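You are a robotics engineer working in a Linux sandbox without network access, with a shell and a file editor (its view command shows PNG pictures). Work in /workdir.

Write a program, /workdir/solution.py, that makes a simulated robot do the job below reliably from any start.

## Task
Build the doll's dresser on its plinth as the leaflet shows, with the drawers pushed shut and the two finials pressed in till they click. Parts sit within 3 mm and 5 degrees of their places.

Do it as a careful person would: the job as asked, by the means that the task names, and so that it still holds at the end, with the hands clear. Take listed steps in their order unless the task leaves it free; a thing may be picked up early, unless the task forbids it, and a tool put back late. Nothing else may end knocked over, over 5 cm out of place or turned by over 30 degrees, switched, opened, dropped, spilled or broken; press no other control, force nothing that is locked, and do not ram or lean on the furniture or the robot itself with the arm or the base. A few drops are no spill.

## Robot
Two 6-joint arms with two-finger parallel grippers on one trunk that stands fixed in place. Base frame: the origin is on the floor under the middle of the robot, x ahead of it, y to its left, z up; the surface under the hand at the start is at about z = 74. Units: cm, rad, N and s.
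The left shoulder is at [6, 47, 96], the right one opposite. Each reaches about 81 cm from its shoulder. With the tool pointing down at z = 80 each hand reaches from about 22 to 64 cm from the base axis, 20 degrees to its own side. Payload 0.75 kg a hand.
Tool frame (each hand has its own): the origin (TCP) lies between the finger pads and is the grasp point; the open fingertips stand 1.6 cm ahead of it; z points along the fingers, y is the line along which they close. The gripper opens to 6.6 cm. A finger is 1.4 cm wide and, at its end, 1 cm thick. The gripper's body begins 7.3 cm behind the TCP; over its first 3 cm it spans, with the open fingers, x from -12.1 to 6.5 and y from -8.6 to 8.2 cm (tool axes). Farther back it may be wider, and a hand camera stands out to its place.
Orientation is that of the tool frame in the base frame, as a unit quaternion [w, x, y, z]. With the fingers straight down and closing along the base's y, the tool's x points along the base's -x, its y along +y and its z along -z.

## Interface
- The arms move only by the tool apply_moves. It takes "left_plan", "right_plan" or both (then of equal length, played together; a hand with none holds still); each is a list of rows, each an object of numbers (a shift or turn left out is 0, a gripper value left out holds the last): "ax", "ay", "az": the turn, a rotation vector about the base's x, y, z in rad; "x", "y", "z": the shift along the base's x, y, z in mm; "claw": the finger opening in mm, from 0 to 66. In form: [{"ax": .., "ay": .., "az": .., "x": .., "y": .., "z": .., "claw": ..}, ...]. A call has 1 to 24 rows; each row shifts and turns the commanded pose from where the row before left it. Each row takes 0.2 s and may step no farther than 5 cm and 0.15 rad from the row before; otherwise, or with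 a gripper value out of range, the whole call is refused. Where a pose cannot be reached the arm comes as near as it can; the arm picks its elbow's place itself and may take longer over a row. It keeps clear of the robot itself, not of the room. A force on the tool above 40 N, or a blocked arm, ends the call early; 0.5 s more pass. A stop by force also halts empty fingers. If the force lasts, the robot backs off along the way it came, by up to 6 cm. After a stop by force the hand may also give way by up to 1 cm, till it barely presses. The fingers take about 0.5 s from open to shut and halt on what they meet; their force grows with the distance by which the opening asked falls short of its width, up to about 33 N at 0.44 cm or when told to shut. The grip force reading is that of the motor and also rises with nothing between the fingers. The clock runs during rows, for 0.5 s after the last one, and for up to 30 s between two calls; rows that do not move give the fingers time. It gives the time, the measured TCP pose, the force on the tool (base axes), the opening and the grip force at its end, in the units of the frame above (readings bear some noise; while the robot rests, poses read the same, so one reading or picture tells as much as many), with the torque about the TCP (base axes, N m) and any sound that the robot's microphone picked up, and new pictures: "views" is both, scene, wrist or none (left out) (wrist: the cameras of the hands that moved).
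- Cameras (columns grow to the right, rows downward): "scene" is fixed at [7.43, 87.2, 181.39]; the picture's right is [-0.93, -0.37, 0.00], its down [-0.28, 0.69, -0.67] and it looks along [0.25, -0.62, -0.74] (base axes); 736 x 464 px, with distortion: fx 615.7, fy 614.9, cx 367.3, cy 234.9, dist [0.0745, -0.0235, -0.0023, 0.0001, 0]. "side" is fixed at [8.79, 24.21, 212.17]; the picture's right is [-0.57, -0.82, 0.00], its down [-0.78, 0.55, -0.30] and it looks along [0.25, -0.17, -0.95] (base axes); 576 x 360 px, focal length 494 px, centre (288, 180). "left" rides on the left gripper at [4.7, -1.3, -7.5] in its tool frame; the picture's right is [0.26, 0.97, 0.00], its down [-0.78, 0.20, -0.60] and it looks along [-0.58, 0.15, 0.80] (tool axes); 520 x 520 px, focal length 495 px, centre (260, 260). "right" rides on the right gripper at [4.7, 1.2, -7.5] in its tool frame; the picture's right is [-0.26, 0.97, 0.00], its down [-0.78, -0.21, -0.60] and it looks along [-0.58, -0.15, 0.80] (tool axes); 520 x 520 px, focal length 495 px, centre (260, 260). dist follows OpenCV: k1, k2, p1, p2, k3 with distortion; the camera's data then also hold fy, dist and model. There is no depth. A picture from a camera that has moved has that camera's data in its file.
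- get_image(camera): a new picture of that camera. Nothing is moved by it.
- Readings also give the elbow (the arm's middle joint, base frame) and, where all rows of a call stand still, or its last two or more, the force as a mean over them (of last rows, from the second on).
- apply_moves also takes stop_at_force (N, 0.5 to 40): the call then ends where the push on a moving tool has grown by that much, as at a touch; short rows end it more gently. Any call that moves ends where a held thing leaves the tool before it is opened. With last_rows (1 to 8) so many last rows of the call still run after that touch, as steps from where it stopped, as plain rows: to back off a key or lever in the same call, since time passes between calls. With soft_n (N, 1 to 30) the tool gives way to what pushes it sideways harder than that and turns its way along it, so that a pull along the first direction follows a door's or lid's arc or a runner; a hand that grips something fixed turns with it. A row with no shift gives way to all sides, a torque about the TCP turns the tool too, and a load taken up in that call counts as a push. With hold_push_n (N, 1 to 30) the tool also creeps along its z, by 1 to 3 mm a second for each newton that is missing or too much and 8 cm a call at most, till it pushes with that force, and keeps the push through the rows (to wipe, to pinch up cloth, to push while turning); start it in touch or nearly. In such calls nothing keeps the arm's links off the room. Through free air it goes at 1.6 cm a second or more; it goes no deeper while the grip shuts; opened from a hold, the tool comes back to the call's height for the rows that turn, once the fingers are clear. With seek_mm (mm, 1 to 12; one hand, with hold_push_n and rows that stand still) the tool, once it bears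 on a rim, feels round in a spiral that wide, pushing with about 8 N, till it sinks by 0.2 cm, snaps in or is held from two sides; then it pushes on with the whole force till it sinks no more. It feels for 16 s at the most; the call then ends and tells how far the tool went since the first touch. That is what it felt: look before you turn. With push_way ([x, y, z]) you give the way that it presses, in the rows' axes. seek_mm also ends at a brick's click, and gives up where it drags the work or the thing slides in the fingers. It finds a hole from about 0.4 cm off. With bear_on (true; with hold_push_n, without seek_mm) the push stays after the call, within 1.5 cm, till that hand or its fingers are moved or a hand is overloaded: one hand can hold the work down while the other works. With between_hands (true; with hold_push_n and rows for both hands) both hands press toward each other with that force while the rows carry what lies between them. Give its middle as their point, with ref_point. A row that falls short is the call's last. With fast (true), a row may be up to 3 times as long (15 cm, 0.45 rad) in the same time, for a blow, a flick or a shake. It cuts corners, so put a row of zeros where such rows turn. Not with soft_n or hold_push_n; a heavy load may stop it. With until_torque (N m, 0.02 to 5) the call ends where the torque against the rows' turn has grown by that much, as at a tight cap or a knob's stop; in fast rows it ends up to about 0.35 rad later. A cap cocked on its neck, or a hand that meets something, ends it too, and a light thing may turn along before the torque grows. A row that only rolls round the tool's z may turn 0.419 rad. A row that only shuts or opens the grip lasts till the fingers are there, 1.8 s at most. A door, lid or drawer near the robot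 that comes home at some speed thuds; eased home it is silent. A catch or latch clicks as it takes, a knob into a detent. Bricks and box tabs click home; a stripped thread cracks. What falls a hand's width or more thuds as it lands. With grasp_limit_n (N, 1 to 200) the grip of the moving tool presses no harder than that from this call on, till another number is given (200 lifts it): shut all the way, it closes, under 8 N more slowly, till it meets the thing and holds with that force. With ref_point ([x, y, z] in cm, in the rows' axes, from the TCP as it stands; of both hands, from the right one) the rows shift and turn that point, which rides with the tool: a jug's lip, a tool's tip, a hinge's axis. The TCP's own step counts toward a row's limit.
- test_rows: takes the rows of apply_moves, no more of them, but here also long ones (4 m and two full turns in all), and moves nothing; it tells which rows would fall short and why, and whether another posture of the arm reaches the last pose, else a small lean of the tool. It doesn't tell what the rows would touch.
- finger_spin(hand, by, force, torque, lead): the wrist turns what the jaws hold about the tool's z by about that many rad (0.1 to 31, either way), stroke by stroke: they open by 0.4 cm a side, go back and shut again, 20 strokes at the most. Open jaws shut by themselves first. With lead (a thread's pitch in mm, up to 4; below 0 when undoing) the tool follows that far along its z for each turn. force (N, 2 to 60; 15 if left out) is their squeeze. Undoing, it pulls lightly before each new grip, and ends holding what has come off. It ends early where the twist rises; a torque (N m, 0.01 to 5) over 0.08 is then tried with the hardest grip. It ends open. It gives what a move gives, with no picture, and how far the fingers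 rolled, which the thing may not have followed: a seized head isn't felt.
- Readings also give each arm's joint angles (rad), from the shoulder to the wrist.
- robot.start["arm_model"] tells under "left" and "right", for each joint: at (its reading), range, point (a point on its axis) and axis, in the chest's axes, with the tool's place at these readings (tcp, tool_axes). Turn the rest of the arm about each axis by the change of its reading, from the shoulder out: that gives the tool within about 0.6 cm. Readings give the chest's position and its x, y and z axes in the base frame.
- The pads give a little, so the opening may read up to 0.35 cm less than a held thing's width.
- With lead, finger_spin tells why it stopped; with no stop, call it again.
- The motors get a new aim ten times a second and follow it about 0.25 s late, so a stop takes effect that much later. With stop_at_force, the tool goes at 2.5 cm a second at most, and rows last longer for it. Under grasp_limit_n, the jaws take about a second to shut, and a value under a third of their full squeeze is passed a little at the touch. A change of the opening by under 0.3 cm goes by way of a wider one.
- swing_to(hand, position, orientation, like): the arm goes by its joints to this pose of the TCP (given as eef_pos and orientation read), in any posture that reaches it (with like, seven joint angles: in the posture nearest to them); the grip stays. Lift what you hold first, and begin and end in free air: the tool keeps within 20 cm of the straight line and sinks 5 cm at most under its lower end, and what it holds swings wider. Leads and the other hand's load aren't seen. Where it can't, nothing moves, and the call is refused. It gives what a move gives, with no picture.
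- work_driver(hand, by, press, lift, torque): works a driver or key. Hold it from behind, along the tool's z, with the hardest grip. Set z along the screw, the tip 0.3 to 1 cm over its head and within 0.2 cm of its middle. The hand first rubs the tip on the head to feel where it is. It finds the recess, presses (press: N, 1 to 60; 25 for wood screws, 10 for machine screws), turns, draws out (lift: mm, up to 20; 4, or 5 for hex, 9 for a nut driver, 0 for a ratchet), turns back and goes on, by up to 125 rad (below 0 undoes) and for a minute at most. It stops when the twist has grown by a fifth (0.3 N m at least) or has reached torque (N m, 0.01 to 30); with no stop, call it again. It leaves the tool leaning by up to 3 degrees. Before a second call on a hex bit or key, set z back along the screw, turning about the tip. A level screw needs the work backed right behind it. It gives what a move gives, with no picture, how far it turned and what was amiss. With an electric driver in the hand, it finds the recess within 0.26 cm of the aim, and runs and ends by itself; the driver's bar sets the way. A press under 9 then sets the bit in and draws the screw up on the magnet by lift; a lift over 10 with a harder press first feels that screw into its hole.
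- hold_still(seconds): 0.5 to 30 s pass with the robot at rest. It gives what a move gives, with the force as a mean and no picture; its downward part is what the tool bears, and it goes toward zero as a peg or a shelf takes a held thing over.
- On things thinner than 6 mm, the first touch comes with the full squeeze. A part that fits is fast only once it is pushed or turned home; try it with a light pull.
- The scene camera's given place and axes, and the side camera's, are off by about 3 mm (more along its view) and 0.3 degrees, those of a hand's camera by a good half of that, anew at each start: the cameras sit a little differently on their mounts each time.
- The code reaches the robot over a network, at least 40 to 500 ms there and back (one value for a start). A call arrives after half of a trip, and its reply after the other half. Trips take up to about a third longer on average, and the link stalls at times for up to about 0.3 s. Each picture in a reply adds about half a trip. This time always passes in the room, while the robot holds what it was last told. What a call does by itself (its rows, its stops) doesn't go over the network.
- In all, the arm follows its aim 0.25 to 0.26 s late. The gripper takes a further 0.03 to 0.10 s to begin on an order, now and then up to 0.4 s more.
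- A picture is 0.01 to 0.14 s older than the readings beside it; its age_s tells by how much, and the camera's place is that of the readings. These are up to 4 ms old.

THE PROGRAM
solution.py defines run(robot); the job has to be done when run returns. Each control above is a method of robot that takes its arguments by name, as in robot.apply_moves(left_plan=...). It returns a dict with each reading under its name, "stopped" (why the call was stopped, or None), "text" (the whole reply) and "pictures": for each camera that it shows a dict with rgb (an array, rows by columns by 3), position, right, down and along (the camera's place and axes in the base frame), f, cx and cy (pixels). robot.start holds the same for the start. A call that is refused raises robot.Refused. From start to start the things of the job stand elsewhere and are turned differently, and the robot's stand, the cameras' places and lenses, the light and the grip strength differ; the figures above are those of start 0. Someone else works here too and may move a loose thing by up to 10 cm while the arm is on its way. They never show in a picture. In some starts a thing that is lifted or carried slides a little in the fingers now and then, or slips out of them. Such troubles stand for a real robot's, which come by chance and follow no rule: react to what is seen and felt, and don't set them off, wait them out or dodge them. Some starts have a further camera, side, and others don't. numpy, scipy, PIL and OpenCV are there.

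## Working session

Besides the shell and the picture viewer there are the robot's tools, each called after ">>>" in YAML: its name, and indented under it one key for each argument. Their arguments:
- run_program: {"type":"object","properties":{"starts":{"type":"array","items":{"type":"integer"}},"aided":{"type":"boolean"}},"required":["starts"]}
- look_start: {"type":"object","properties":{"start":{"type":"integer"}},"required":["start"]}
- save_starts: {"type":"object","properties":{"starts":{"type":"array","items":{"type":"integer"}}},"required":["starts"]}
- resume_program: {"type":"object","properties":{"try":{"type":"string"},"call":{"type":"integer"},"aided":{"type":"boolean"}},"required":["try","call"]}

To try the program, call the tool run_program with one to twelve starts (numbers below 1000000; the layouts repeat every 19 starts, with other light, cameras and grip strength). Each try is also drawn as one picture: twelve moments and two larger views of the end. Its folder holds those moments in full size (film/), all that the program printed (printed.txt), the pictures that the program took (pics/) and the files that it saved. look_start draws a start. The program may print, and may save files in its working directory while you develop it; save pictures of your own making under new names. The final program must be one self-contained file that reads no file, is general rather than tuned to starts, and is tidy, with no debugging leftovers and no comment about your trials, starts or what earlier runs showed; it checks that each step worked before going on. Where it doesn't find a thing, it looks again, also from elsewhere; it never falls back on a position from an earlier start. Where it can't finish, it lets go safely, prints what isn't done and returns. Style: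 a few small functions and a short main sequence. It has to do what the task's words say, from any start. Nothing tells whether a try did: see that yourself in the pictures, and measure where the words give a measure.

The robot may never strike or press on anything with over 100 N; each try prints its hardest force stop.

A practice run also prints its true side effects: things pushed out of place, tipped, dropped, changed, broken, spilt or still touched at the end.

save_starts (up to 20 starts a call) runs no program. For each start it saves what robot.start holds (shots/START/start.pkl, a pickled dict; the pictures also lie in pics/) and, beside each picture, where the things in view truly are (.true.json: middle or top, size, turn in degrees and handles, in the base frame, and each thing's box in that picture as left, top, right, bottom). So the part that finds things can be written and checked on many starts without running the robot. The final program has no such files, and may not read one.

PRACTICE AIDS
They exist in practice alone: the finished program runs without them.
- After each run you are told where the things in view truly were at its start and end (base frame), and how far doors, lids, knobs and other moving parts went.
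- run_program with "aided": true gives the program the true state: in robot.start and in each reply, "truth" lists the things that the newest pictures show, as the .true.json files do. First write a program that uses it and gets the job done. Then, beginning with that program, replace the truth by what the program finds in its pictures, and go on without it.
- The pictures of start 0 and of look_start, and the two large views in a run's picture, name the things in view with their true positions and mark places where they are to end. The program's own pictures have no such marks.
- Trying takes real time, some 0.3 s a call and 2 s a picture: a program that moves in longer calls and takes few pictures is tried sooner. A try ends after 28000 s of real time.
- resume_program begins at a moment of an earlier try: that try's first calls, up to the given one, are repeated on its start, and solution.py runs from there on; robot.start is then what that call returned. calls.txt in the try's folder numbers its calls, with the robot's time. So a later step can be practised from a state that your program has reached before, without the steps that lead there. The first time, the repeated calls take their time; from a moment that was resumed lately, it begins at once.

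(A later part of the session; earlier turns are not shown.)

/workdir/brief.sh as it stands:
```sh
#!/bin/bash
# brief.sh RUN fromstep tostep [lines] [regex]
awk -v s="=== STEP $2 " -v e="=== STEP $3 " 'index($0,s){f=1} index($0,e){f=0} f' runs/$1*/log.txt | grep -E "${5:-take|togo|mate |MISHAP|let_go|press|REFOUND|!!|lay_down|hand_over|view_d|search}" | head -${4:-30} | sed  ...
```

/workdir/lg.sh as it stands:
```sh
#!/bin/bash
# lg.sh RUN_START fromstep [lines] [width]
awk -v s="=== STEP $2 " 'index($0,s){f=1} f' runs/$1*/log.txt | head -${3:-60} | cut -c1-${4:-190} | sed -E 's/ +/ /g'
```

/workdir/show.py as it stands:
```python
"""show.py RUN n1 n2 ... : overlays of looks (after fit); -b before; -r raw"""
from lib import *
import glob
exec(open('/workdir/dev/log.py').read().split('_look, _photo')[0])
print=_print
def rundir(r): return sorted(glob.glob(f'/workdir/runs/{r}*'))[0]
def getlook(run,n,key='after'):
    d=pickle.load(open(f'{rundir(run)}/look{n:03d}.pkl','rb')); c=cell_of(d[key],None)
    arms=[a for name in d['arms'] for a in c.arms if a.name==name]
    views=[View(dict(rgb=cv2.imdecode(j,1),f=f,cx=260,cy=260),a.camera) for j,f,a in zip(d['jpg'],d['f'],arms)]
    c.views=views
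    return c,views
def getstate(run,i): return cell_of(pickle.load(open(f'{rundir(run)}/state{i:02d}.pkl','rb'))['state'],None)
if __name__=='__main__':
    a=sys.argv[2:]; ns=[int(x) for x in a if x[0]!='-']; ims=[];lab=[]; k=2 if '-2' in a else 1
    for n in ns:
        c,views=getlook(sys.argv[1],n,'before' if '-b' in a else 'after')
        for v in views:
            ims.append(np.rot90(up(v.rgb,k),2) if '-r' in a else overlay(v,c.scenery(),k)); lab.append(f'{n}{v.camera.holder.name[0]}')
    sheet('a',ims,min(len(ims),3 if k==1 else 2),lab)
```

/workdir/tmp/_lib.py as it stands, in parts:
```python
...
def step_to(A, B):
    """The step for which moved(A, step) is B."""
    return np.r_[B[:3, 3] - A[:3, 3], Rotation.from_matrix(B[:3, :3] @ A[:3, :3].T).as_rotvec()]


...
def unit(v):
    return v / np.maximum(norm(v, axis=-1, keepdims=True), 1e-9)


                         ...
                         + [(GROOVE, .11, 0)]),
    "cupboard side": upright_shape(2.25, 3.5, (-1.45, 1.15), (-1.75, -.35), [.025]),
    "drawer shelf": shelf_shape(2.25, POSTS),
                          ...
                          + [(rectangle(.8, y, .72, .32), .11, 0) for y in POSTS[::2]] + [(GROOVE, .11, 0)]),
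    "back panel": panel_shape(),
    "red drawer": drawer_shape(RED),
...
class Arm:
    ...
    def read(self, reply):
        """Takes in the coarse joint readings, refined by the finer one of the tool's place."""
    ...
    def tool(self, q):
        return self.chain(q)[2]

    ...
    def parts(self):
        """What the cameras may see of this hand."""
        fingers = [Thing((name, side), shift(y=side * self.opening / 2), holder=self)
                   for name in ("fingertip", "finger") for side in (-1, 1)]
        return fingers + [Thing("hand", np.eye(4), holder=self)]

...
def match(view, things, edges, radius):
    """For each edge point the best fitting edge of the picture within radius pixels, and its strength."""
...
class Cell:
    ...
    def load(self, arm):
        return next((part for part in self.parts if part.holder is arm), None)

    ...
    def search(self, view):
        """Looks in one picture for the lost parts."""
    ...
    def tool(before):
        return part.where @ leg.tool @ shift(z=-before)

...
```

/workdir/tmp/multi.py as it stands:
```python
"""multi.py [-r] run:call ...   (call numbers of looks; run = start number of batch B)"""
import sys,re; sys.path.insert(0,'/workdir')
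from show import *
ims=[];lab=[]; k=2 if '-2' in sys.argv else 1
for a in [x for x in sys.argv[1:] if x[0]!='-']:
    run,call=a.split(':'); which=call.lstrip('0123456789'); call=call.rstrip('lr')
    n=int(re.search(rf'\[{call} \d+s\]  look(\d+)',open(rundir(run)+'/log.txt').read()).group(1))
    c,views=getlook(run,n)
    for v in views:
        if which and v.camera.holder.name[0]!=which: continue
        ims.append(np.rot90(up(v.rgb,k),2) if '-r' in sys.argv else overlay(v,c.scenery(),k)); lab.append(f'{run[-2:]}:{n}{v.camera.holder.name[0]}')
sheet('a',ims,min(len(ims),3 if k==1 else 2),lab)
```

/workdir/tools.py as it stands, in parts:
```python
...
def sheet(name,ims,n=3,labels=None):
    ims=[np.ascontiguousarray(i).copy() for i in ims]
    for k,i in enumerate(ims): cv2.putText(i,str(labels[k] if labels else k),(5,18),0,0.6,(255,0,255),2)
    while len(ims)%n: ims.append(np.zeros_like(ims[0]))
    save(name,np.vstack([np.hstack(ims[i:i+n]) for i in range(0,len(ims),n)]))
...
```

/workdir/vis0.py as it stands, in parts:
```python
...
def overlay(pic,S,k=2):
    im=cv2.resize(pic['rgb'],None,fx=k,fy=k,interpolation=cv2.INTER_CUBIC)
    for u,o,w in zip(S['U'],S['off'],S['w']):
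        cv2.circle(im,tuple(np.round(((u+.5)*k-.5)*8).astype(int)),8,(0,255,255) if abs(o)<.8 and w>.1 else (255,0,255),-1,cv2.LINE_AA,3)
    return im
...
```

```bash
cd /workdir && ./lg.sh 012_start35 0 200 150 | grep -E "togo|move|MISHAP|STEP|mate" | sed -E 's/cupboard side/cs/g; s/changed [^t]*//; s/ F \[.*open/ o/; s/^\[([0-9]+) [0-9]+s\]/\1/' | sed -n '5,24p;62,100p'; python3 tmp/multi.py 012_start35:123 012_start35:130 012_start35:156
```

```text
21 cs 97/157 togo 1.92 off +1.6 +2.2 +19.2|-0.4 -0.2 -2.6 true-est -0.1 -1.3 +0.8 yaw 0 ti
22 l move -0.7 -3.1 -6.7 miss -2.5 -2.7 +2.3|-0.3 -0.1 -0.4 o 0.58/24.7 
23 l move +2.5 +2.7 -2.3 miss +0.9 +2.5 -4.2|+0.7 -0.5 -0.1 o 0.58/23.6 
24 l move -0.9 -2.5 +4.2 miss -0.7 +2.4 -3.3|+0.6 +0.5 +0.3 o 0.58/23.8 
25 l move +0.7 -2.4 +3.3 miss +0.4 +0.2 +0.4|-0.0 -0.1 +0.0 o 0.58/23.8 
26 l move -0.4 -0.2 -8.4 miss -0.1 +0.5 +2.9|+0.1 -0.0 +0.1 o 0.58/24.3 push 1.5
28 cs 77/118 togo 0.71 off -0.3 +2.1 +7.1|+0.4 +1.9 -0.5 true-est -0.4 -3.0 +0.9 yaw 4 til
29 l move -0.0 +0.0 +7.9 miss -0.1 -0.4 +3.7|-0.3 +0.1 +0.2 o 0.58/24.3 
31 cs 85/137 togo 1.88 off -1.2 +0.7 +18.8|-0.1 +2.1 -0.6 true-est +0.5 -2.7 +0.3 yaw 4 ti
32 l move -0.1 -0.9 -7.1 miss -1.8 +0.6 -3.9|+0.5 +0.2 +0.0 o 0.58/24.3 
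33 l move +1.8 -0.6 +3.9 miss +1.5 +2.6 -3.8|+0.3 +0.2 +0.5 o 0.58/23.8 
34 l move -1.5 -2.6 +3.8 miss +0.4 +0.6 -1.7|+0.3 +0.1 -0.0 o 0.58/24.2 
35 l move -0.4 -0.6 -6.3 miss -0.2 -0.9 +3.7|-0.1 -0.2 -0.1 o 0.58/24.4 push 1.5
37 cs 75/119 togo 0.85 off -0.2 -0.4 +8.5|+0.3 -0.0 -0.4 true-est +0.5 -2.5 +0.5 yaw 5 til
38 l move -0.0 +0.0 +6.5 miss +0.5 -0.9 +6.1|-0.5 +0.0 -0.1 o 0.58/23.5 
40 cs 76/128 togo 2.12 off -0.2 -2.4 +21.2|-0.6 +0.2 -0.5 true-est +0.6 -1.6 -0.2 yaw 5 ti
41 l move +0.8 +2.2 -8.6 miss +0.3 -1.4 +5.1|-0.5 -0.3 -0.2 o 0.58/23.7 
42 l move -0.3 +1.4 -5.1 miss -1.3 +0.0 -3.4|+0.6 -0.1 -0.2 o 0.58/24.3 
43 l move +1.3 -0.0 +3.4 miss -0.2 +0.8 -3.5|+0.2 +0.2 -0.0 o 0.58/24.2 
43 MISHAP in fit_in the left arm cannot go straight there
117 l move +0.0 +0.0 +33.0 miss -0.2 -0.6 +0.2|-0.0 +0.1 -0.1 o 0.57/24.6 
123 cs 67/119 togo 2.07 off +1.6 -3.5 +20.7|-0.4 -1.2 -0.4 true-est -1.7 -2.2 +0.3 yaw 0 
124 l move -0.9 +3.2 -7.9 miss +1.2 +0.9 +0.6|-0.2 -0.1 +0.2 o 0.57/24.3 
125 l move -1.2 -0.9 -0.6 miss -0.2 -0.9 +1.0|-0.1 -0.2 -0.1 o 0.57/23.9 
126 l move +0.2 +0.9 -1.0 miss -0.8 +0.9 -2.1|+0.1 +0.4 +0.3 o 0.57/24.3 
127 l move +0.8 -0.9 +2.1 miss +0.1 +0.8 -1.3|+0.1 -0.1 -0.0 o 0.57/23.7 
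128 l move -0.1 -0.8 -6.7 miss +0.5 +0.7 +2.7|+0.1 +0.1 +0.5 o 0.57/23.3 push 1.5
130 cs 47/107 togo 0.70 off +0.7 +1.0 +7.0|-0.0 +0.1 +0.3 true-est -0.6 -1.6 +1.0 yaw 1 t
130 MISHAP in fit_in the cs is not to be seen in the left hand
131 l move -0.0 +0.0 +12.0 miss +2.4 +0.5 +3.9|-0.2 -0.4 -0.1 o 0.57/23.8 
133 cs 60/114 togo 2.30 off +3.1 +0.9 +23.0|-0.2 -0.2 +0.3 true-est -1.2 -1.5 +0.9 yaw 1 
137 cs 62/111 togo 2.47 off -0.3 -1.1 +24.7|-0.3 +0.5 -0.2 true-est -0.6 -1.5 +0.1 yaw 0 
138 l move +0.1 +0.9 -12.3 miss -1.3 +0.4 -1.2|+0.3 +0.3 -0.2 o 0.57/24.1 
139 l move +1.3 -0.4 +1.2 miss +1.3 -1.6 +2.5|-0.3 -0.3 -0.0 o 0.57/23.9 
140 l move -1.3 +1.6 -2.5 miss -0.9 +1.1 -1.6|+0.1 +0.1 +0.1 o 0.57/24.2 
141 l move +0.9 -1.1 +1.6 miss +0.5 +0.5 -2.3|+0.4 +0.1 +0.1 o 0.57/24.5 
142 l move -0.5 -0.5 -5.7 miss +1.4 -1.0 +4.5|-0.3 -0.3 +0.1 o 0.57/23.8 push 1.5
144 cs 62/113 togo 0.88 off +1.1 -1.5 +8.8|-0.4 -0.2 -0.0 true-est -1.1 -2.3 +0.1 yaw 0 t
145 l move +0.0 -0.0 +6.1 miss +0.1 -0.7 -0.1|-0.0 +0.0 -0.0 o 0.57/24.1 
147 cs 62/115 togo 1.54 off +1.1 -2.3 +15.4|-0.7 +0.1 -0.9 true-est -0.0 -1.4 +0.5 yaw 1 
148 l move -0.9 +2.0 -2.9 miss +0.9 -1.9 +2.0|-0.5 -0.4 +0.0 o 0.57/24.0 
149 l move -0.9 +1.9 -2.0 miss -0.8 -0.8 +1.3|-0.1 +0.1 -0.4 o 0.57/23.6 
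150 l move +0.8 +0.8 -1.3 miss +0.3 -0.6 +1.4|-0.1 -0.1 +0.1 o 0.57/23.5 
151 l move -0.3 +0.6 -9.4 miss -0.2 +0.5 +3.0|-0.0 +0.1 +0.3 o 0.57/23.7 push 1.5
153 cs 53/113 togo 0.71 off -0.0 +0.1 +7.1|-0.3 +0.3 -0.9 true-est +0.1 -0.8 -0.2 yaw 1 t
154 l move -0.0 +0.0 +7.8 miss +0.9 +1.2 -2.1|+0.2 +0.2 +0.1 o 0.57/24.0 
156 cs 108/129 togo 1.37 off -0.1 -0.3 +13.7|+1.2 +0.8 +1.6 true-est -0.0 +0.1 -0.8 yaw 1
157 l move -0.8 +1.4 -1.4 miss +1.7 -0.1 +4.8|-0.2 -0.4 +0.2 o 0.57/23.7 
158 l move -1.7 +0.1 -4.8 miss -1.1 +0.6 -2.9|-0.0 +0.4 -0.1 o 0.57/24.2 
159 l move +1.1 -0.6 +2.9 miss +0.0 +1.9 -0.5|+0.1 -0.1 +0.3 o 0.57/23.8 
160 l move -0.0 -1.9 +0.5 miss +0.6 -0.3 -0.2|+0.1 -0.2 -0.1 o 0.57/24.2 
161 l move -0.6 +0.3 -7.8 miss -0.3 +0.5 -1.5|-0.3 +0.5 +0.3 o 0.57/23.8 push 1.5
163 cs 97/112 togo 0.26 off -0.3 +0.7 +2.6|-0.7 -0.4 +0.5 true-est +0.5 +0.3 -0.8 yaw 0 t
164 l move +0.1 -0.8 -2.5 miss +0.5 +0.3 +0.2|-0.6 +1.0 +0.6 o 0.57/24.0 push 3.0
166 cs 94/107 togo 0.02 off +0.2 +0.3 +0.2|-0.5 +0.3 +0.7 true-est +0.1 +0.6 -0.4 yaw 1 t
168 l move -7.6 -0.2 +9.3 miss -0.3 -1.0 +0.6|+0.1 +0.1 -0.1 o 1.54/0.1 
169 l move -14.6 -0.3 +17.8 miss -0.9 -0.2 +0.5|+0.1 +0.1 +0.1 o 1.54/0.1 
171 cs 109/133 togo -0.01 off +0.2 +0.2 -0.1|-0.1 -0.2 +0.5 true-est +0.1 -0.3 -0.1 yaw 1
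171 === STEP 2 cs
```

View /workdir/tmp/a.png

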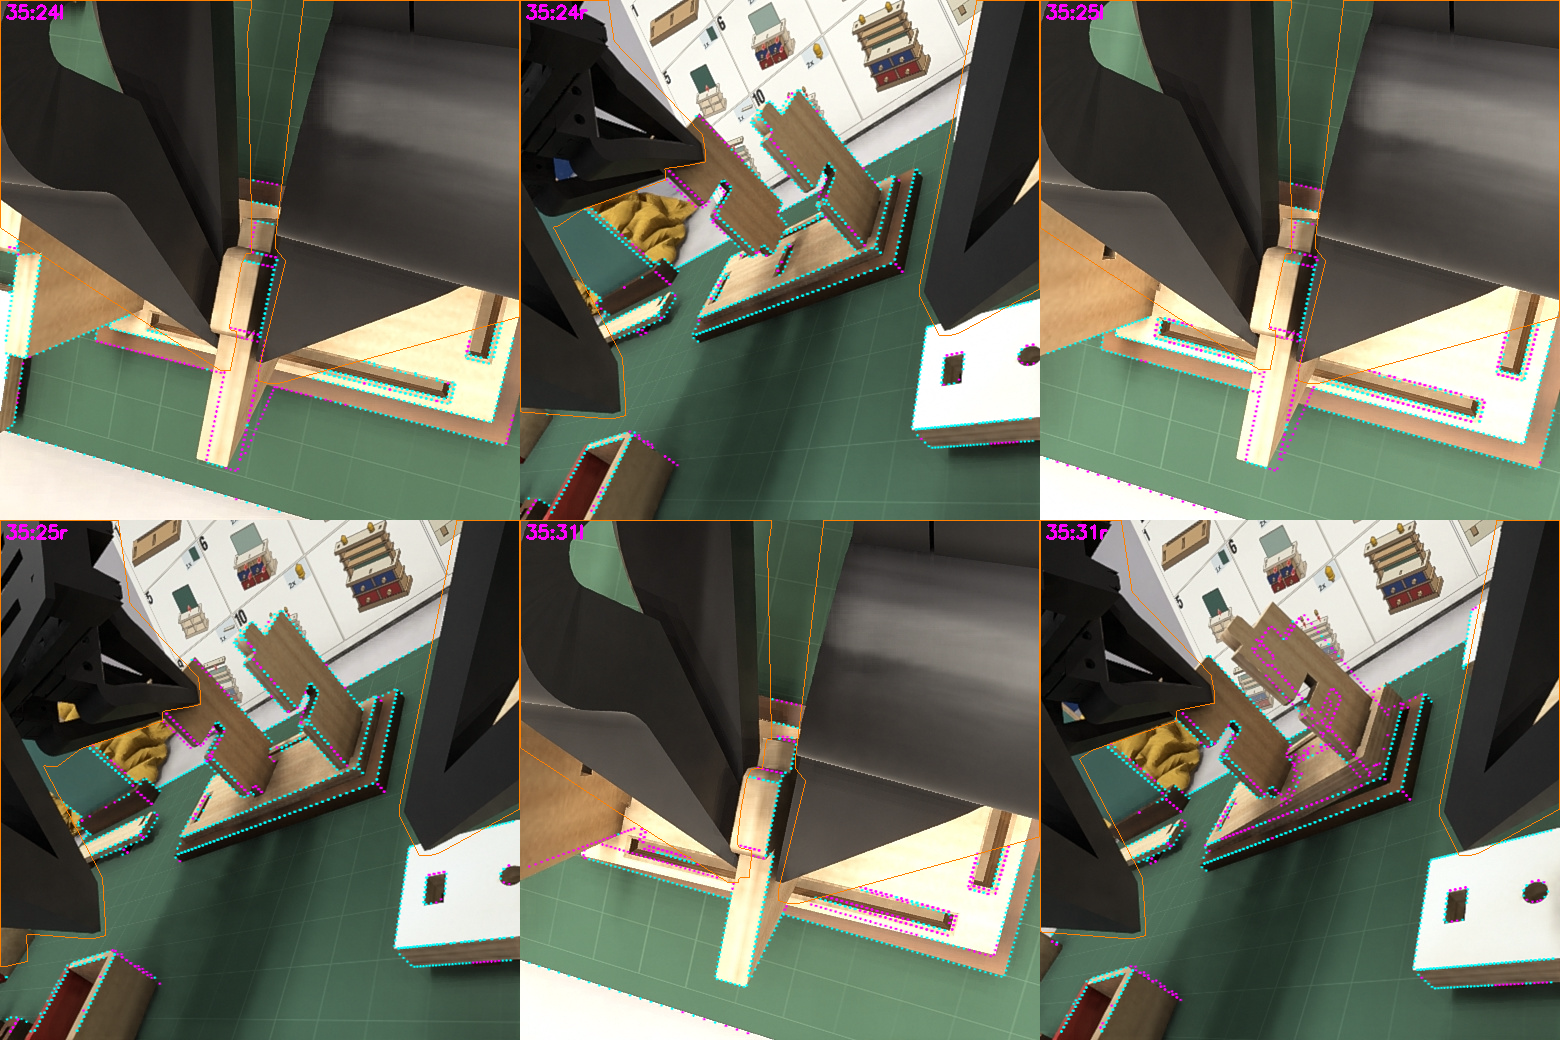

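```bash
cd /workdir && cat > tmp/t42.py <<'EOF'
import sys; sys.path.insert(0,'/workdir')
from show import *
ims=[];lab=[]
for s in (35,22,28,37,24,19):
    for n in (1,2):
        c,(v,)=getlook(f'012_start{s}',n)
        c2=getstate(f'012_start{s}',1); a=v.camera.holder; cam=[b for b in c2.arms if b.name==a.name][0].camera
        v.camera.pose=cam.pose
        f=a.parts(); f[0].doubt=f[1].doubt=IN_PLACE
        ims.append(overlay(v,f,1)[60:460]); lab.append(f'{s}{a.name[0]} o{a.opening}')
sheet('a',ims,3,lab)
EOF
python3 tmp/t42.py; cat > tmp/t43.py <<'EOF'
import sys; sys.path.insert(0,'/workdir')
from show import *
np.set_printoptions(precision=1)
M=pickle.load(open(rundir(sys.argv[1])+'/moves.pkl','rb')); c=getstate(sys.argv[1],0); k=0
for i,m in enumerate(M):
    if m[0]!='move' or m[9]!='fit_in': continue
    _,name,start,path,order,reading,error,force,trim,phase,F=m
    a=c.arms[name=='right']; p=np.vstack([start,path]); n=len(p)-1
    print(name[0],'last',1e3*(p[n]-p[max(n-5,0)]),'miss',1e3*(reading+error[:6]-path[-1]),'r-o',1e3*(reading-order),'trim',1e3*trim.sum(0)[:3],'F' if force is not None else '')
    k+=1
    if k==1: print(path[-1].round(2),1e3*a.sag(path[-1]))
    if k>int(sys.argv[2]): break
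EOF
python3 tmp/t43.py 012_start35 14 | sed -E 's/ +/ /g'
```

```text
l last [ 2.4 45.8 -72.1 10.4 33.5 -10.6] miss [ 4.6 -11.1 15.1 -0.8 -8.5 6.3] r-o [-1.5 2.8 31.8 4.4 -9.4 7.3] trim [-0.8 -0.6 -1.3] 
[ 1.1 1.2 0.5 -0.9 1.2 1.4] [ 0. 29.7 10. 7.5 1.1 -0. ]
l last [-1.2 8.2 1.5 -3.5 -4.4 7.5] miss [ -1. -6.8 32.5 -19.7 -12.9 16.3] r-o [ 3.7 1.8 40.8 -6.4 -14.7 13.2] trim [ 1.4 -5.9 4.5] 
l last [ 0.2 7.3 0.2 -0.7 -5.1 7.4] miss [-0.9 1.8 3.2 4.5 8.7 -3.7] r-o [-0.4 7.6 20.9 9.5 1.9 -1.4] trim [ 0.9 -8.6 8.5] 
l last [ 0.1 5.5 5.8 -4.9 -9.1 11. ] miss [-0.4 -2.7 5.1 -2.7 -2.8 3.3] r-o [-0.2 4.2 16.6 6.9 -5.1 3.7] trim [ 0.6 -7.6 9.5] 
l last [ 0.4 12.5 2. -3.2 -7.7 11.2] miss [ 0.2 -5.9 2.5 0.2 4. -3.2] r-o [ -0.6 -3.9 13.6 -13. -0.8 -1.4] trim [ 0.3 -7.3 9.4] F
l last [ 0. -9.2 -8.1 5.9 10.7 -14.8] miss [ -0.1 0.7 -15.2 8. 9. -7.2] r-o [ 0.3 37.2 13.9 7.9 2.5 1.5] trim [ 0.3 -7.3 9.4] F
l last [ 4.3 14. 4.7 -27.8 -7.3 30.9] miss [ 2.3 -0.8 13.2 -2.5 -0.2 4.8] r-o [-2.7 6.4 24.6 6.6 -2.9 5.7] trim [ 0.3 -7.3 9.4] 
l last [-0.4 6.6 2.9 -3.6 -6.8 9.3] miss [ -3.3 12.4 -14. 2.2 9.3 -3.2] r-o [-0.9 19.4 3. 10.2 6.6 -0.1] trim [ 1.4 -7.6 15. ] 
l last [ 0.6 4.3 7.6 -4.4 -8.5 10.7] miss [-0.9 3.7 -2.2 0.1 1. -3.2] r-o [-2.3 16.6 8.4 9.3 2.9 -1.9] trim [ 0.1 -1.6 8.6] 
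l last [ 0.9 6.9 7.7 -5.8 -10.4 17.4] miss [ 1.2 -6. 1.8 -2.3 -0.6 -0.4] r-o [ -1.5 4.9 8.5 -15.1 0.7 -0.8] trim [-0.2 -0.1 6.1] F
l last [ 0. -8.3 -5.3 4.8 7.9 -12. ] miss [ -1.3 -10.5 -0. 7.1 -1.8 -5. ] r-o [-1.6 34.5 24.9 7.8 -2.5 1.6] trim [-0.2 -0.1 6.1] F
l last [ -2.3 19.3 -18.8 9.1 6.1 -5.2] miss [ 0.3 -9.9 5.1 -0.8 -6. 1.4] r-o [ 5.4 4.6 29.2 -0. -6.7 7.7] trim [-0.2 -0.1 6.1] 
l last [-0.1 8.1 2. -2.1 -1.7 5.9] miss [ 2.8 1.4 10.2 -8. -2. 2.4] r-o [ 3.1 11. 20.7 1.2 -2.7 2.1] trim [-0. -4.9 8.4] 
l last [-0.5 5.1 5.5 -2.7 -7.4 10.3] miss [-0.6 -2.5 15.6 -2.1 -6.3 6.4] r-o [ 1.7 7.9 29.7 3.2 -7.4 7.2] trim [ 1.1 -4.2 12.1] 
l last [ 1.8 6. 17.7 -16.4 -8.8 28.7] miss [ 0.5 -3.8 3.1 -2.5 -0.7 1.4] r-o [-2.8 8.9 5. 4.8 1.1 -1.7] trim [ 1.4 -1.3 0. ] 
```

View /workdir/tmp/a.png

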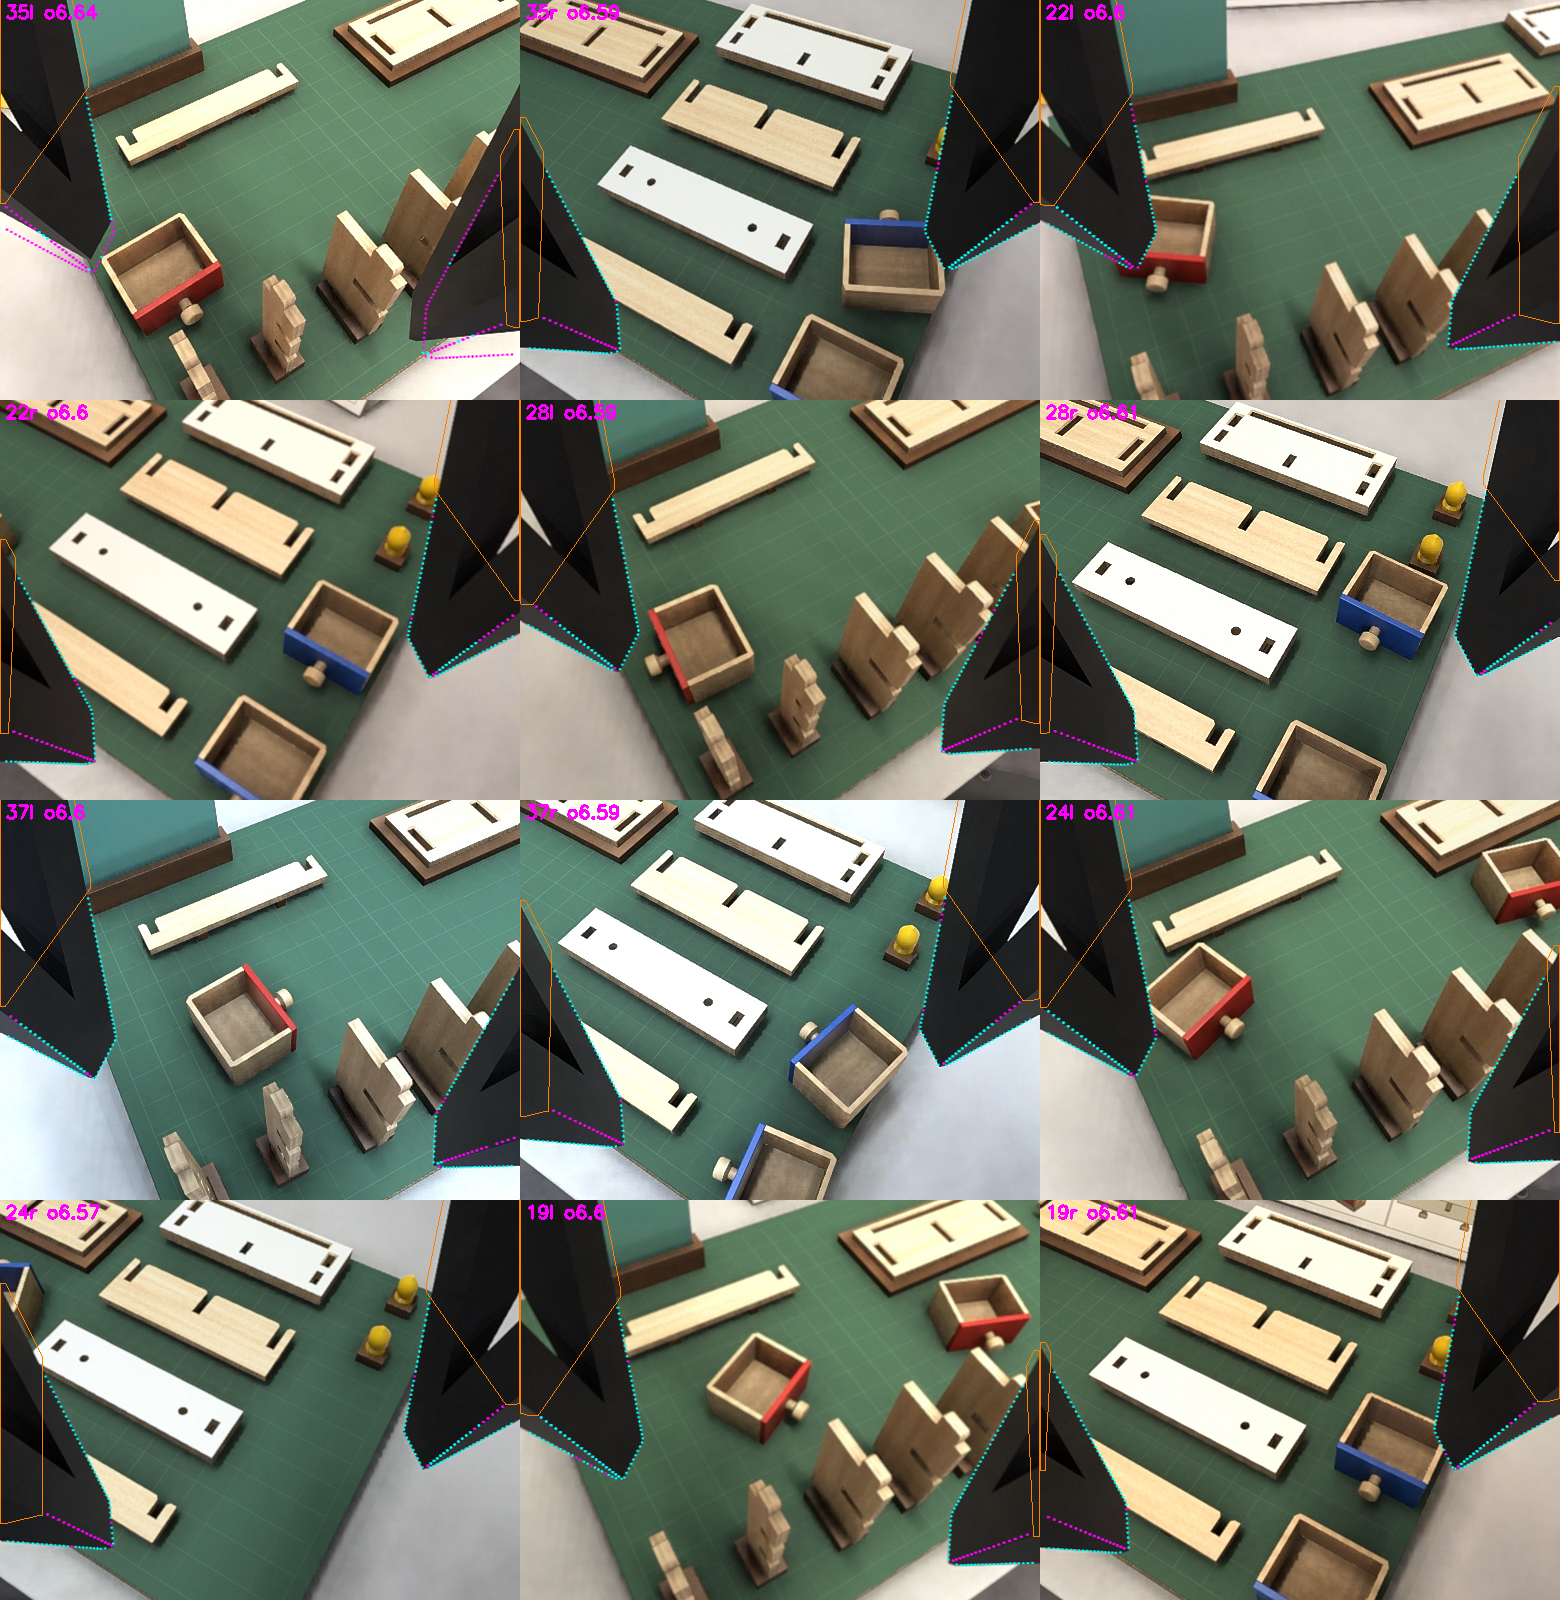

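```bash
cd /workdir && cat > tmp/t44.py <<'EOF'
import sys; sys.path.insert(0,'/workdir')
from show import *
np.set_printoptions(precision=1)
rows=[]
for d in sorted(glob.glob(f'runs/{sys.argv[1]}_*')):
    run=d.split('/')[1]; M=pickle.load(open(d+'/moves.pkl','rb')); c=getstate(run,0); prev=None
    for m in M:
        if m[0]!='move': prev=None if m[0]!='look' else prev; continue
        _,name,start,path,order,reading,error,force,trim,phase,F=m
        a=c.arms[name=='right']; a.error=error
        if phase in('fit_in','take','press') and force is None and len(path)>5:
            e=step_to(a.tool(path[-1]),a.tool(reading+error[:6])); way=unit(a.tool(path[-1])[:3,3]-a.tool(path[-5])[:3,3])
            if abs(norm(a.tool(path[-1])[:3,3]-a.tool(path[-5])[:3,3])-.65)<.02:
                again=prev is not None and norm(prev-path[-1])<.003
                rows.append((int(run[-2:].replace('t','')),name=='right',path[-1][1],path[-1][2],norm(np.cross(e[:3],way)),e[:3]@way,np.degrees(norm(e[3:])),abs(way[2])>.99,again,phase=='fit_in',path[-1][4]))
                prev=path[-1]
R=np.array(rows,float); rms=lambda v:np.sqrt(np.mean(v**2)) if len(v) else 0
def st(tag,k): print(f'{tag:22s} n{k.sum():4d} lat {10*rms(R[k,4]):.2f} (med {10*np.median(R[k,4]):.2f}) along {10*rms(R[k,5]):.2f} rot {rms(R[k,6]):.2f}') if k.sum() else 0
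for lo,hi in((0,.6),(.6,.8),(.8,1.1),(1.1,1.5),(1.5,2),(2,3)): st(f'elbow {lo}-{hi}',(R[:,3]>=lo)&(R[:,3]<hi))
for lo,hi in((0,.5),(.5,.8),(.8,1.2),(1.2,2)): st(f'wrist {lo}-{hi}',(R[:,10]>=lo)&(R[:,10]<hi))
for s in np.unique(R[:,0]): st(f'start {s}',(R[:,0]==s)&(R[:,3]>.8))
for v in (0,1):
    for g in (0,1): st(f'fit vertical{v} again{g}',(R[:,7]==v)&(R[:,8]==g)&(R[:,9]==1)&(R[:,3]>.8))
EOF
python3 tmp/t44.py 012
```

```text
elbow 0-0.6            n  25 lat 1.89 (med 1.46) along 4.23 rot 0.58
elbow 0.6-0.8          n  59 lat 1.41 (med 1.03) along 1.93 rot 0.36
elbow 0.8-1.1          n 260 lat 1.54 (med 0.95) along 1.69 rot 0.34
elbow 1.1-1.5          n 195 lat 16.46 (med 0.99) along 1.31 rot 1.92
elbow 1.5-2            n 113 lat 0.98 (med 0.77) along 0.71 rot 0.33
elbow 2-3              n  67 lat 1.63 (med 0.83) along 0.94 rot 0.37
wrist 0-0.5            n   2 lat 1.26 (med 1.25) along 0.37 rot 0.52
wrist 0.5-0.8          n 112 lat 1.48 (med 0.86) along 1.15 rot 0.36
wrist 0.8-1.2          n 505 lat 10.30 (med 0.98) along 1.54 rot 1.22
wrist 1.2-2            n 100 lat 1.34 (med 0.93) along 2.28 rot 0.37
start 19.0             n  99 lat 1.08 (med 0.88) along 0.99 rot 0.30
start 20.0             n  89 lat 3.23 (med 1.08) along 1.37 rot 0.50
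start 21.0             n  51 lat 1.07 (med 0.86) along 1.16 rot 0.30
start 22.0             n  20 lat 1.19 (med 0.94) along 0.81 rot 0.39
start 23.0             n  41 lat 0.72 (med 0.60) along 0.88 rot 0.27
start 24.0             n  39 lat 4.87 (med 1.09) along 2.03 rot 0.61
start 25.0             n  10 lat 1.38 (med 1.17) along 1.13 rot 0.30
start 26.0             n  40 lat 2.20 (med 1.25) along 2.01 rot 0.39
start 28.0             n  86 lat 1.06 (med 0.75) along 1.28 rot 0.33
start 34.0             n  52 lat 31.35 (med 1.88) along 1.23 rot 3.62
start 35.0             n  58 lat 1.14 (med 0.84) along 1.41 rot 0.34
start 37.0             n  50 lat 1.88 (med 1.18) along 1.72 rot 0.41
fit vertical0 again0   n 100 lat 2.40 (med 0.77) along 1.05 rot 0.39
fit vertical0 again1   n 129 lat 3.31 (med 1.02) along 1.41 rot 0.47
fit vertical1 again0   n  82 lat 11.34 (med 0.84) along 1.89 rot 1.38
fit vertical1 again1   n 111 lat 19.16 (med 0.96) along 1.77 rot 2.21
```

```bash
cd /workdir && cat > tmp/tally.py <<'EOF'
"""per start and step: gate pushes / presses / mishaps"""
import sys,glob,re
for d in sorted(glob.glob(f'/workdir/runs/{sys.argv[1]}_*'),key=lambda d:int(d.split('start')[1])):
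    L=open(d+'/log.txt').read().splitlines(); out=[]; cur=None; phase=''
    for l in L:
        m=re.search(r'=== STEP (\d+)',l)
        if m: cur=dict(i=int(m.group(1)),g=0,p=0,m=0,h=0,l=0); out.append(cur)
        if cur is None: continue
        m=re.match(r'\[\d+ \d+s\] (\w+)',l)
        if m: phase=m.group(1)
        if phase=='fit_in' and ' looking' not in l and re.search(r' togo ',l): cur['g']+=1
        if re.search(r's\] press ',l): cur['p']+=1
        if 'Trying again' in l: cur['m']+=1
        if re.search(r's\] hand_over',l): cur['h']+=1
        if re.search(r's\] lay_down',l): cur['l']+=1
    print(d.split('start')[1],' '.join(f"{o['i']}:{o['g']}"+'p'*o['p']+'h'*o['h']+'l'*o['l']+'!'*o['m'] for o in out), L[-1].split(']')[0]+']')
EOF
python3 tmp/tally.py 012
```

```text
19 0:3 1:3 2:3 3:8ph 4:3 5:17 6:3p 7:6p!! 8:3p 9:3pl 10:3 11:3 12:6ph 13:16ph! 14:3 15:0!!!! [786 1817s]
20 0:3 1:3 2:3 3:4ph 4:3 5:7 6:7pp 7:3pl 8:3p 9:3pl 10:3 11:3 12:6ph 13:4ph 14:3 15:0!!!! [714 1601s]
21 0:5 1:3 2:3 3:4p 4:3 5:7 6:3p 7:3p 8:3p 9:3p 10:5hhhh!!! 11:0!!!! [598 1419s]
22 0:3 1:3 2:3 3:4ph!!!! [143 320s]
23 0:3 1:3 2:3 3:42!!!! [274 568s]
24 0:3 1:3 2:3 3:4p 4:3 5:13 6:1l!!!! [285 597s]
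25 0:3 1:3 2:3 3:1h!!!! [132 332s]
26 0:3 1:3 2:3 3:19h!!! 1:0! [213 412s]
28 0:3 1:3 2:3 3:4p 4:3 5:13 6:3p 7:3p 8:3p 9:5p 10:7 11:3 12:4ph 13:18hh! 14:6l! 15:4l!!!! [765 1640s]
34 0:5 1:3 2:3 3:6ph 4:0hl!! 3:0! 0:0! [322 925s]
35 0:12hh! 1:9! 2:5 3:4pph!! 4:3 5:15 6:5p 7:0l!!!! [518 1160s]
37 0:3 1:5 2:3 3:17hhhllll!!! 0:0!! [368 803s]
```

```bash
cd /workdir && for s in 19 35; do W=135 ./brief.sh 012_start$s 5 6 60 "take|togo|push|MISHAP|mate " | sed -E 's/back panel/bp/; s/ F \[.*open [^ ]*//' | cut -c1-110 | head -36; echo; done
```

```text
185 take bp at [ 6.8 25.5 8.5] left w0.5 at [0. 0. 6.5] z[ 0. -0.74 -0.67] cam[ 0. -0.7 0.7]
199 bp 267/294 togo 10.62 off +2.0 -0.1 +106.2|+0.3 -0.3 +0.1 T +0.6 +0.1 -0.1 yaw 0 tilt 0
202 l move -0.4 +0.5 -9.7 miss -0.2 +2.3 -6.8|+1.1 +0.1 -0.1 push 1.5
204 bp 281/302 togo 7.79 off +0.6 -0.2 +77.9|+1.1 +0.0 -0.1 T +0.3 +1.2 +0.8 yaw 0 tilt 1
204 mate worktop [0. 0. 8.9] 377/394 off -0.3 +3.1 +0.2|-0.1 -0.1 -0.1 T +0.3 +0.9 -0.2 yaw 0 tilt 0
208 l move -0.8 -0.3 -8.3 miss -0.2 +1.1 -0.9|+0.7 -0.2 -0.2 push 1.5
210 bp 230/251 togo 4.20 off +0.2 +0.6 +42.0|+0.9 -0.4 -0.3 T -0.2 +1.6 +0.9 yaw 0 tilt 0
210 mate worktop [0. 0. 8.9] 416/430 off -0.3 +3.8 +0.1|+0.0 -0.1 -0.1 T +0.3 +2.2 -0.1 yaw 0 tilt 0
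212 l move -0.1 +0.1 -8.1 miss +0.4 -0.3 +3.0|-0.2 -0.3 +0.1 push 1.5
214 bp 193/215 togo 0.85 off +0.5 +1.0 +8.5|+0.4 -0.3 +0.2 T -0.6 +1.5 +1.5 yaw 0 tilt 0
214 mate worktop [0. 0. 8.9] 472/479 off -0.3 +2.5 -0.1|+0.1 +0.0 -0.0 T +0.3 +1.5 +0.1 yaw 0 tilt 0
217 bp 200/219 togo 1.34 off +0.2 +0.9 +13.4|+0.6 -0.5 -0.1 T -0.3 +1.4 +2.5 yaw 0 tilt 0
217 mate worktop [0. 0. 8.9] 443/450 off -0.2 +2.7 +0.0|+0.2 -0.0 +0.1 T +0.2 +2.3 -0.0 yaw 0 tilt 0
221 l move +0.2 +0.5 -6.2 miss +1.2 -0.4 +2.7|-0.0 -0.2 +0.1 push 1.5
223 bp 176/202 togo 0.75 off +0.9 +1.1 +7.5|+0.3 -0.1 +0.3 T -0.5 +1.7 +2.5 yaw 0 tilt 1
223 mate worktop [0. 0. 8.9] 473/480 off +0.3 +2.1 +0.1|+0.2 +0.4 +0.3 T -0.3 +1.9 -0.1 yaw 0 tilt 0
226 bp 194/215 togo 1.55 off +0.7 +1.0 +15.5|+0.4 -0.4 -0.3 T -0.3 +2.0 +2.4 yaw 0 tilt 1
226 mate worktop [0. 0. 8.9] 462/465 off +0.3 +2.1 +0.1|+0.2 +0.0 -0.0 T -0.3 +1.9 -0.1 yaw 0 tilt 0
228 l move -0.1 -0.3 -8.1 miss -0.1 +1.1 +2.3|+0.2 -0.4 -0.1 push 1.5
230 bp 191/214 togo 0.77 off +0.1 +0.9 +7.7|+0.3 -0.5 -0.2 T -0.9 +1.5 +2.3 yaw 0 tilt 1
230 mate worktop [0. 0. 8.9] 469/476 off -0.5 +2.6 +0.0|+0.2 -0.1 -0.0 T -0.5 +2.4 -0.0 yaw 0 tilt 0
233 bp 201/220 togo 1.62 off +0.5 +0.9 +16.2|+0.7 -0.5 -0.4 T -0.7 +2.5 +2.8 yaw 0 tilt 0
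233 mate worktop [0. 0. 8.9] 470/477 off -0.2 +2.6 +0.1|+0.3 +0.1 -0.1 T +0.2 +2.4 -0.1 yaw 0 tilt 0
238 l move +0.7 +0.5 -7.3 miss -0.3 +0.7 +2.3|+0.3 -0.3 -0.2 push 1.5
240 bp 193/215 togo 0.80 off +0.7 +1.0 +8.0|+0.4 -0.3 -0.2 T -0.7 +2.0 +2.1 yaw 0 tilt 1
240 mate worktop [0. 0. 8.9] 485/489 off -0.3 +2.1 -0.0|+0.2 +0.1 -0.1 T -0.7 +2.9 +0.0 yaw 0 tilt 0
243 bp 195/216 togo 1.51 off +0.6 +0.9 +15.1|+0.8 -0.3 -0.4 T -1.1 +1.8 +3.0 yaw 0 tilt 0
243 mate worktop [0. 0. 8.9] 473/478 off +0.1 +2.3 -0.0|+0.3 +0.1 -0.0 T -0.1 +2.7 +0.0 yaw 0 tilt 0
245 l move +0.0 -0.3 -9.5 miss +1.2 -0.4 +2.0|+0.1 -0.4 +0.2 push 1.5
247 bp 191/208 togo 0.86 off +1.0 +1.1 +8.6|+0.8 +0.0 +0.3 T -0.9 +2.1 +1.7 yaw 0 tilt 1
247 mate worktop [0. 0. 8.9] 474/477 off +0.5 +1.6 +0.0|+0.2 +0.8 +0.4 T -0.5 +2.4 -0.0 yaw 0 tilt 1
250 bp 192/212 togo 1.49 off +0.6 +0.7 +14.9|+1.2 +0.1 -0.1 T -0.2 +1.9 +1.1 yaw 0 tilt 1
250 mate worktop [0. 0. 8.9] 470/476 off +0.3 +2.4 +0.1|+0.3 +0.3 +0.2 T -0.3 +2.6 -0.1 yaw 0 tilt 0
252 l move +0.1 -0.2 -5.8 miss +0.6 +0.4 +3.5|+0.0 -0.3 +0.1 push 1.5
254 bp 191/207 togo 0.91 off +0.5 +1.0 +9.1|+0.2 -0.2 -0.0 T -0.9 +1.8 +1.0 yaw 0 tilt 1
254 mate worktop [0. 0. 8.9] 496/500 off +0.1 +2.1 -0.0|+0.3 +0.3 +0.3 T -0.1 +2.9 +0.0 yaw 0 tilt 0

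308 take bp at [ 6.8 25.5 8.5] left w0.5 at [0. 3.5 3. ] z[ 0. -0.87 -0.5 ] cam[ 0. -0.5 0.9]
322 bp 207/263 togo 9.73 off +0.2 -1.0 +97.3|+1.2 +2.1 -1.0 T -1.0 -0.1 -1.1 yaw 0 tilt 2
325 l move +0.2 -0.2 -8.8 miss -0.1 +1.6 -4.8|+0.9 -0.3 -0.3 push 1.5
327 bp 211/255 togo 7.97 off -0.2 +0.0 +79.7|+1.2 -0.4 -0.3 T -0.7 +0.7 -0.6 yaw 1 tilt 2
330 l move -0.0 -0.4 -8.1 miss -0.4 +1.9 -5.3|+0.8 -0.3 -0.1 push 1.5
332 bp 151/187 togo 3.70 off +0.1 +1.3 +37.0|+1.0 -0.5 -0.4 T -0.7 +0.7 +0.3 yaw 1 tilt 1
332 mate worktop [0. 0. 8.9] 406/459 off -0.8 +1.7 -0.1|+0.1 +0.3 +0.5 T -0.2 +2.3 +0.1 yaw 1 tilt 1
335 l move -0.5 -0.3 -7.2 miss +0.1 +0.1 +3.3|+0.2 -0.5 -0.3 push 1.5
337 bp 202/265 togo 0.77 off +0.5 +0.9 +7.7|+0.2 -1.1 +0.5 T -2.1 +0.7 +1.5 yaw 1 tilt 1
340 bp 205/258 togo 1.30 off +0.3 +0.8 +13.0|+0.7 -1.0 +1.1 T -1.8 +1.1 +1.9 yaw 1 tilt 1
340 mate worktop [0. 0. 8.9] 412/416 off -0.9 +1.8 -0.0|+0.1 -0.5 +0.7 T -1.1 +1.2 +1.0 yaw 1 tilt 1
345 l move -0.5 -0.5 -9.1 miss +0.9 +0.7 +2.8|+0.3 -0.6 -0.1 push 1.5
347 bp 241/287 togo 0.85 off +0.4 +0.9 +8.5|+0.5 -0.2 +0.1 T -1.3 +0.9 +1.0 yaw 0 tilt 0
347 mate worktop [0. 0. 8.9] 445/449 off -0.4 +2.3 -0.4|+0.1 +0.3 -0.2 T -0.6 +1.7 +0.4 yaw 0 tilt 0
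350 bp 189/231 togo 1.60 off +0.3 +0.7 +16.0|+0.8 -0.3 +0.2 T -1.5 +1.3 +1.5 yaw 0 tilt 1
350 mate worktop [0. 0. 8.9] 444/449 off -0.2 +3.0 -0.3|+0.1 +0.5 -0.1 T -0.8 +2.0 +0.3 yaw 0 tilt 0
352 l move -0.1 -0.6 -9.6 miss -0.0 +0.7 +3.8|+0.0 -0.2 -0.0 push 1.5
354 bp 242/289 togo 0.88 off +0.3 +0.9 +8.8|+0.3 -0.1 +0.0 T -1.2 +1.1 +1.6 yaw 0 tilt 0
354 mate worktop [0. 0. 8.9] 473/478 off -0.4 +3.0 -0.2|+0.1 +0.3 -0.1 T -0.6 +2.0 +0.2 yaw 0 tilt 0
357 bp 189/231 togo 1.48 off +0.6 +0.7 +14.8|+0.6 -0.1 +0.1 T -1.1 +1.6 +1.6 yaw 0 tilt 0
357 mate worktop [0. 0. 8.9] 419/422 off +0.1 +2.7 -0.2|+0.1 +0.5 -0.1 T -1.1 +2.3 +0.2 yaw 0 tilt 0
359 l move +0.5 -0.1 -8.2 miss +0.6 -0.3 +3.6|+0.3 -0.6 -0.1 push 1.5
361 bp 249/291 togo 0.89 off +0.4 +0.8 +8.9|+0.5 -0.4 -0.1 T -1.7 +1.9 +1.4 yaw 0 tilt 0
364 bp 236/277 togo 1.16 off +0.5 +0.6 +11.6|+1.0 -0.2 -0.1 T -0.9 +1.5 +0.7 yaw 0 tilt 1
364 mate worktop [0. 0. 8.9] 437/441 off +0.1 +2.0 -0.1|+0.1 +0.5 -0.2 T -1.1 +2.0 +0.1 yaw 0 tilt 0
366 l move +0.0 -0.3 -6.6 miss +0.2 +0.1 +3.9|+0.1 -0.2 -0.0 push 1.5
368 bp 251/292 togo 0.89 off +0.1 +0.7 +8.9|+0.3 -0.0 -0.0 T -1.1 +1.6 +1.3 yaw 0 tilt 0
368 mate worktop [0. 0. 8.9] 464/468 off -0.4 +1.7 -0.0|+0.1 +0.4 -0.1 T -0.6 +2.3 +0.0 yaw 0 tilt 0
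371 bp 223/262 togo 1.33 off +0.2 +0.6 +13.3|+0.8 -0.1 +0.1 T -1.4 +2.1 +1.0 yaw 0 tilt 0
371 mate worktop [0. 0. 8.9] 441/447 off -0.1 +2.3 -0.1|+0.2 +0.6 -0.0 T -0.9 +1.7 +0.1 yaw 0 tilt 0
373 l move +0.0 +0.5 -5.7 miss -0.6 -0.6 +0.9|+0.1 -0.5 -0.2 push 1.5
375 bp 237/287 togo 0.68 off -0.1 +0.7 +6.8|-0.7 -0.8 -0.2 T -1.4 +2.0 +1.2 yaw 0 tilt 1
376 l move -0.3 -1.6 -6.2 miss -0.0 -0.7 -0.7|+0.6 -1.0 -0.5 push 2.0
378 bp 229/274 togo -0.14 off -0.2 +0.6 -1.4|+0.3 -0.8 -0.1 T -0.2 +1.4 +1.1 yaw 0 tilt 1
383 bp 244/258 togo -0.09 off -0.1 +0.1 -0.9|+0.3 +0.2 -0.3 T -0.5 +1.4 +1.2 yaw 0 tilt 0
```

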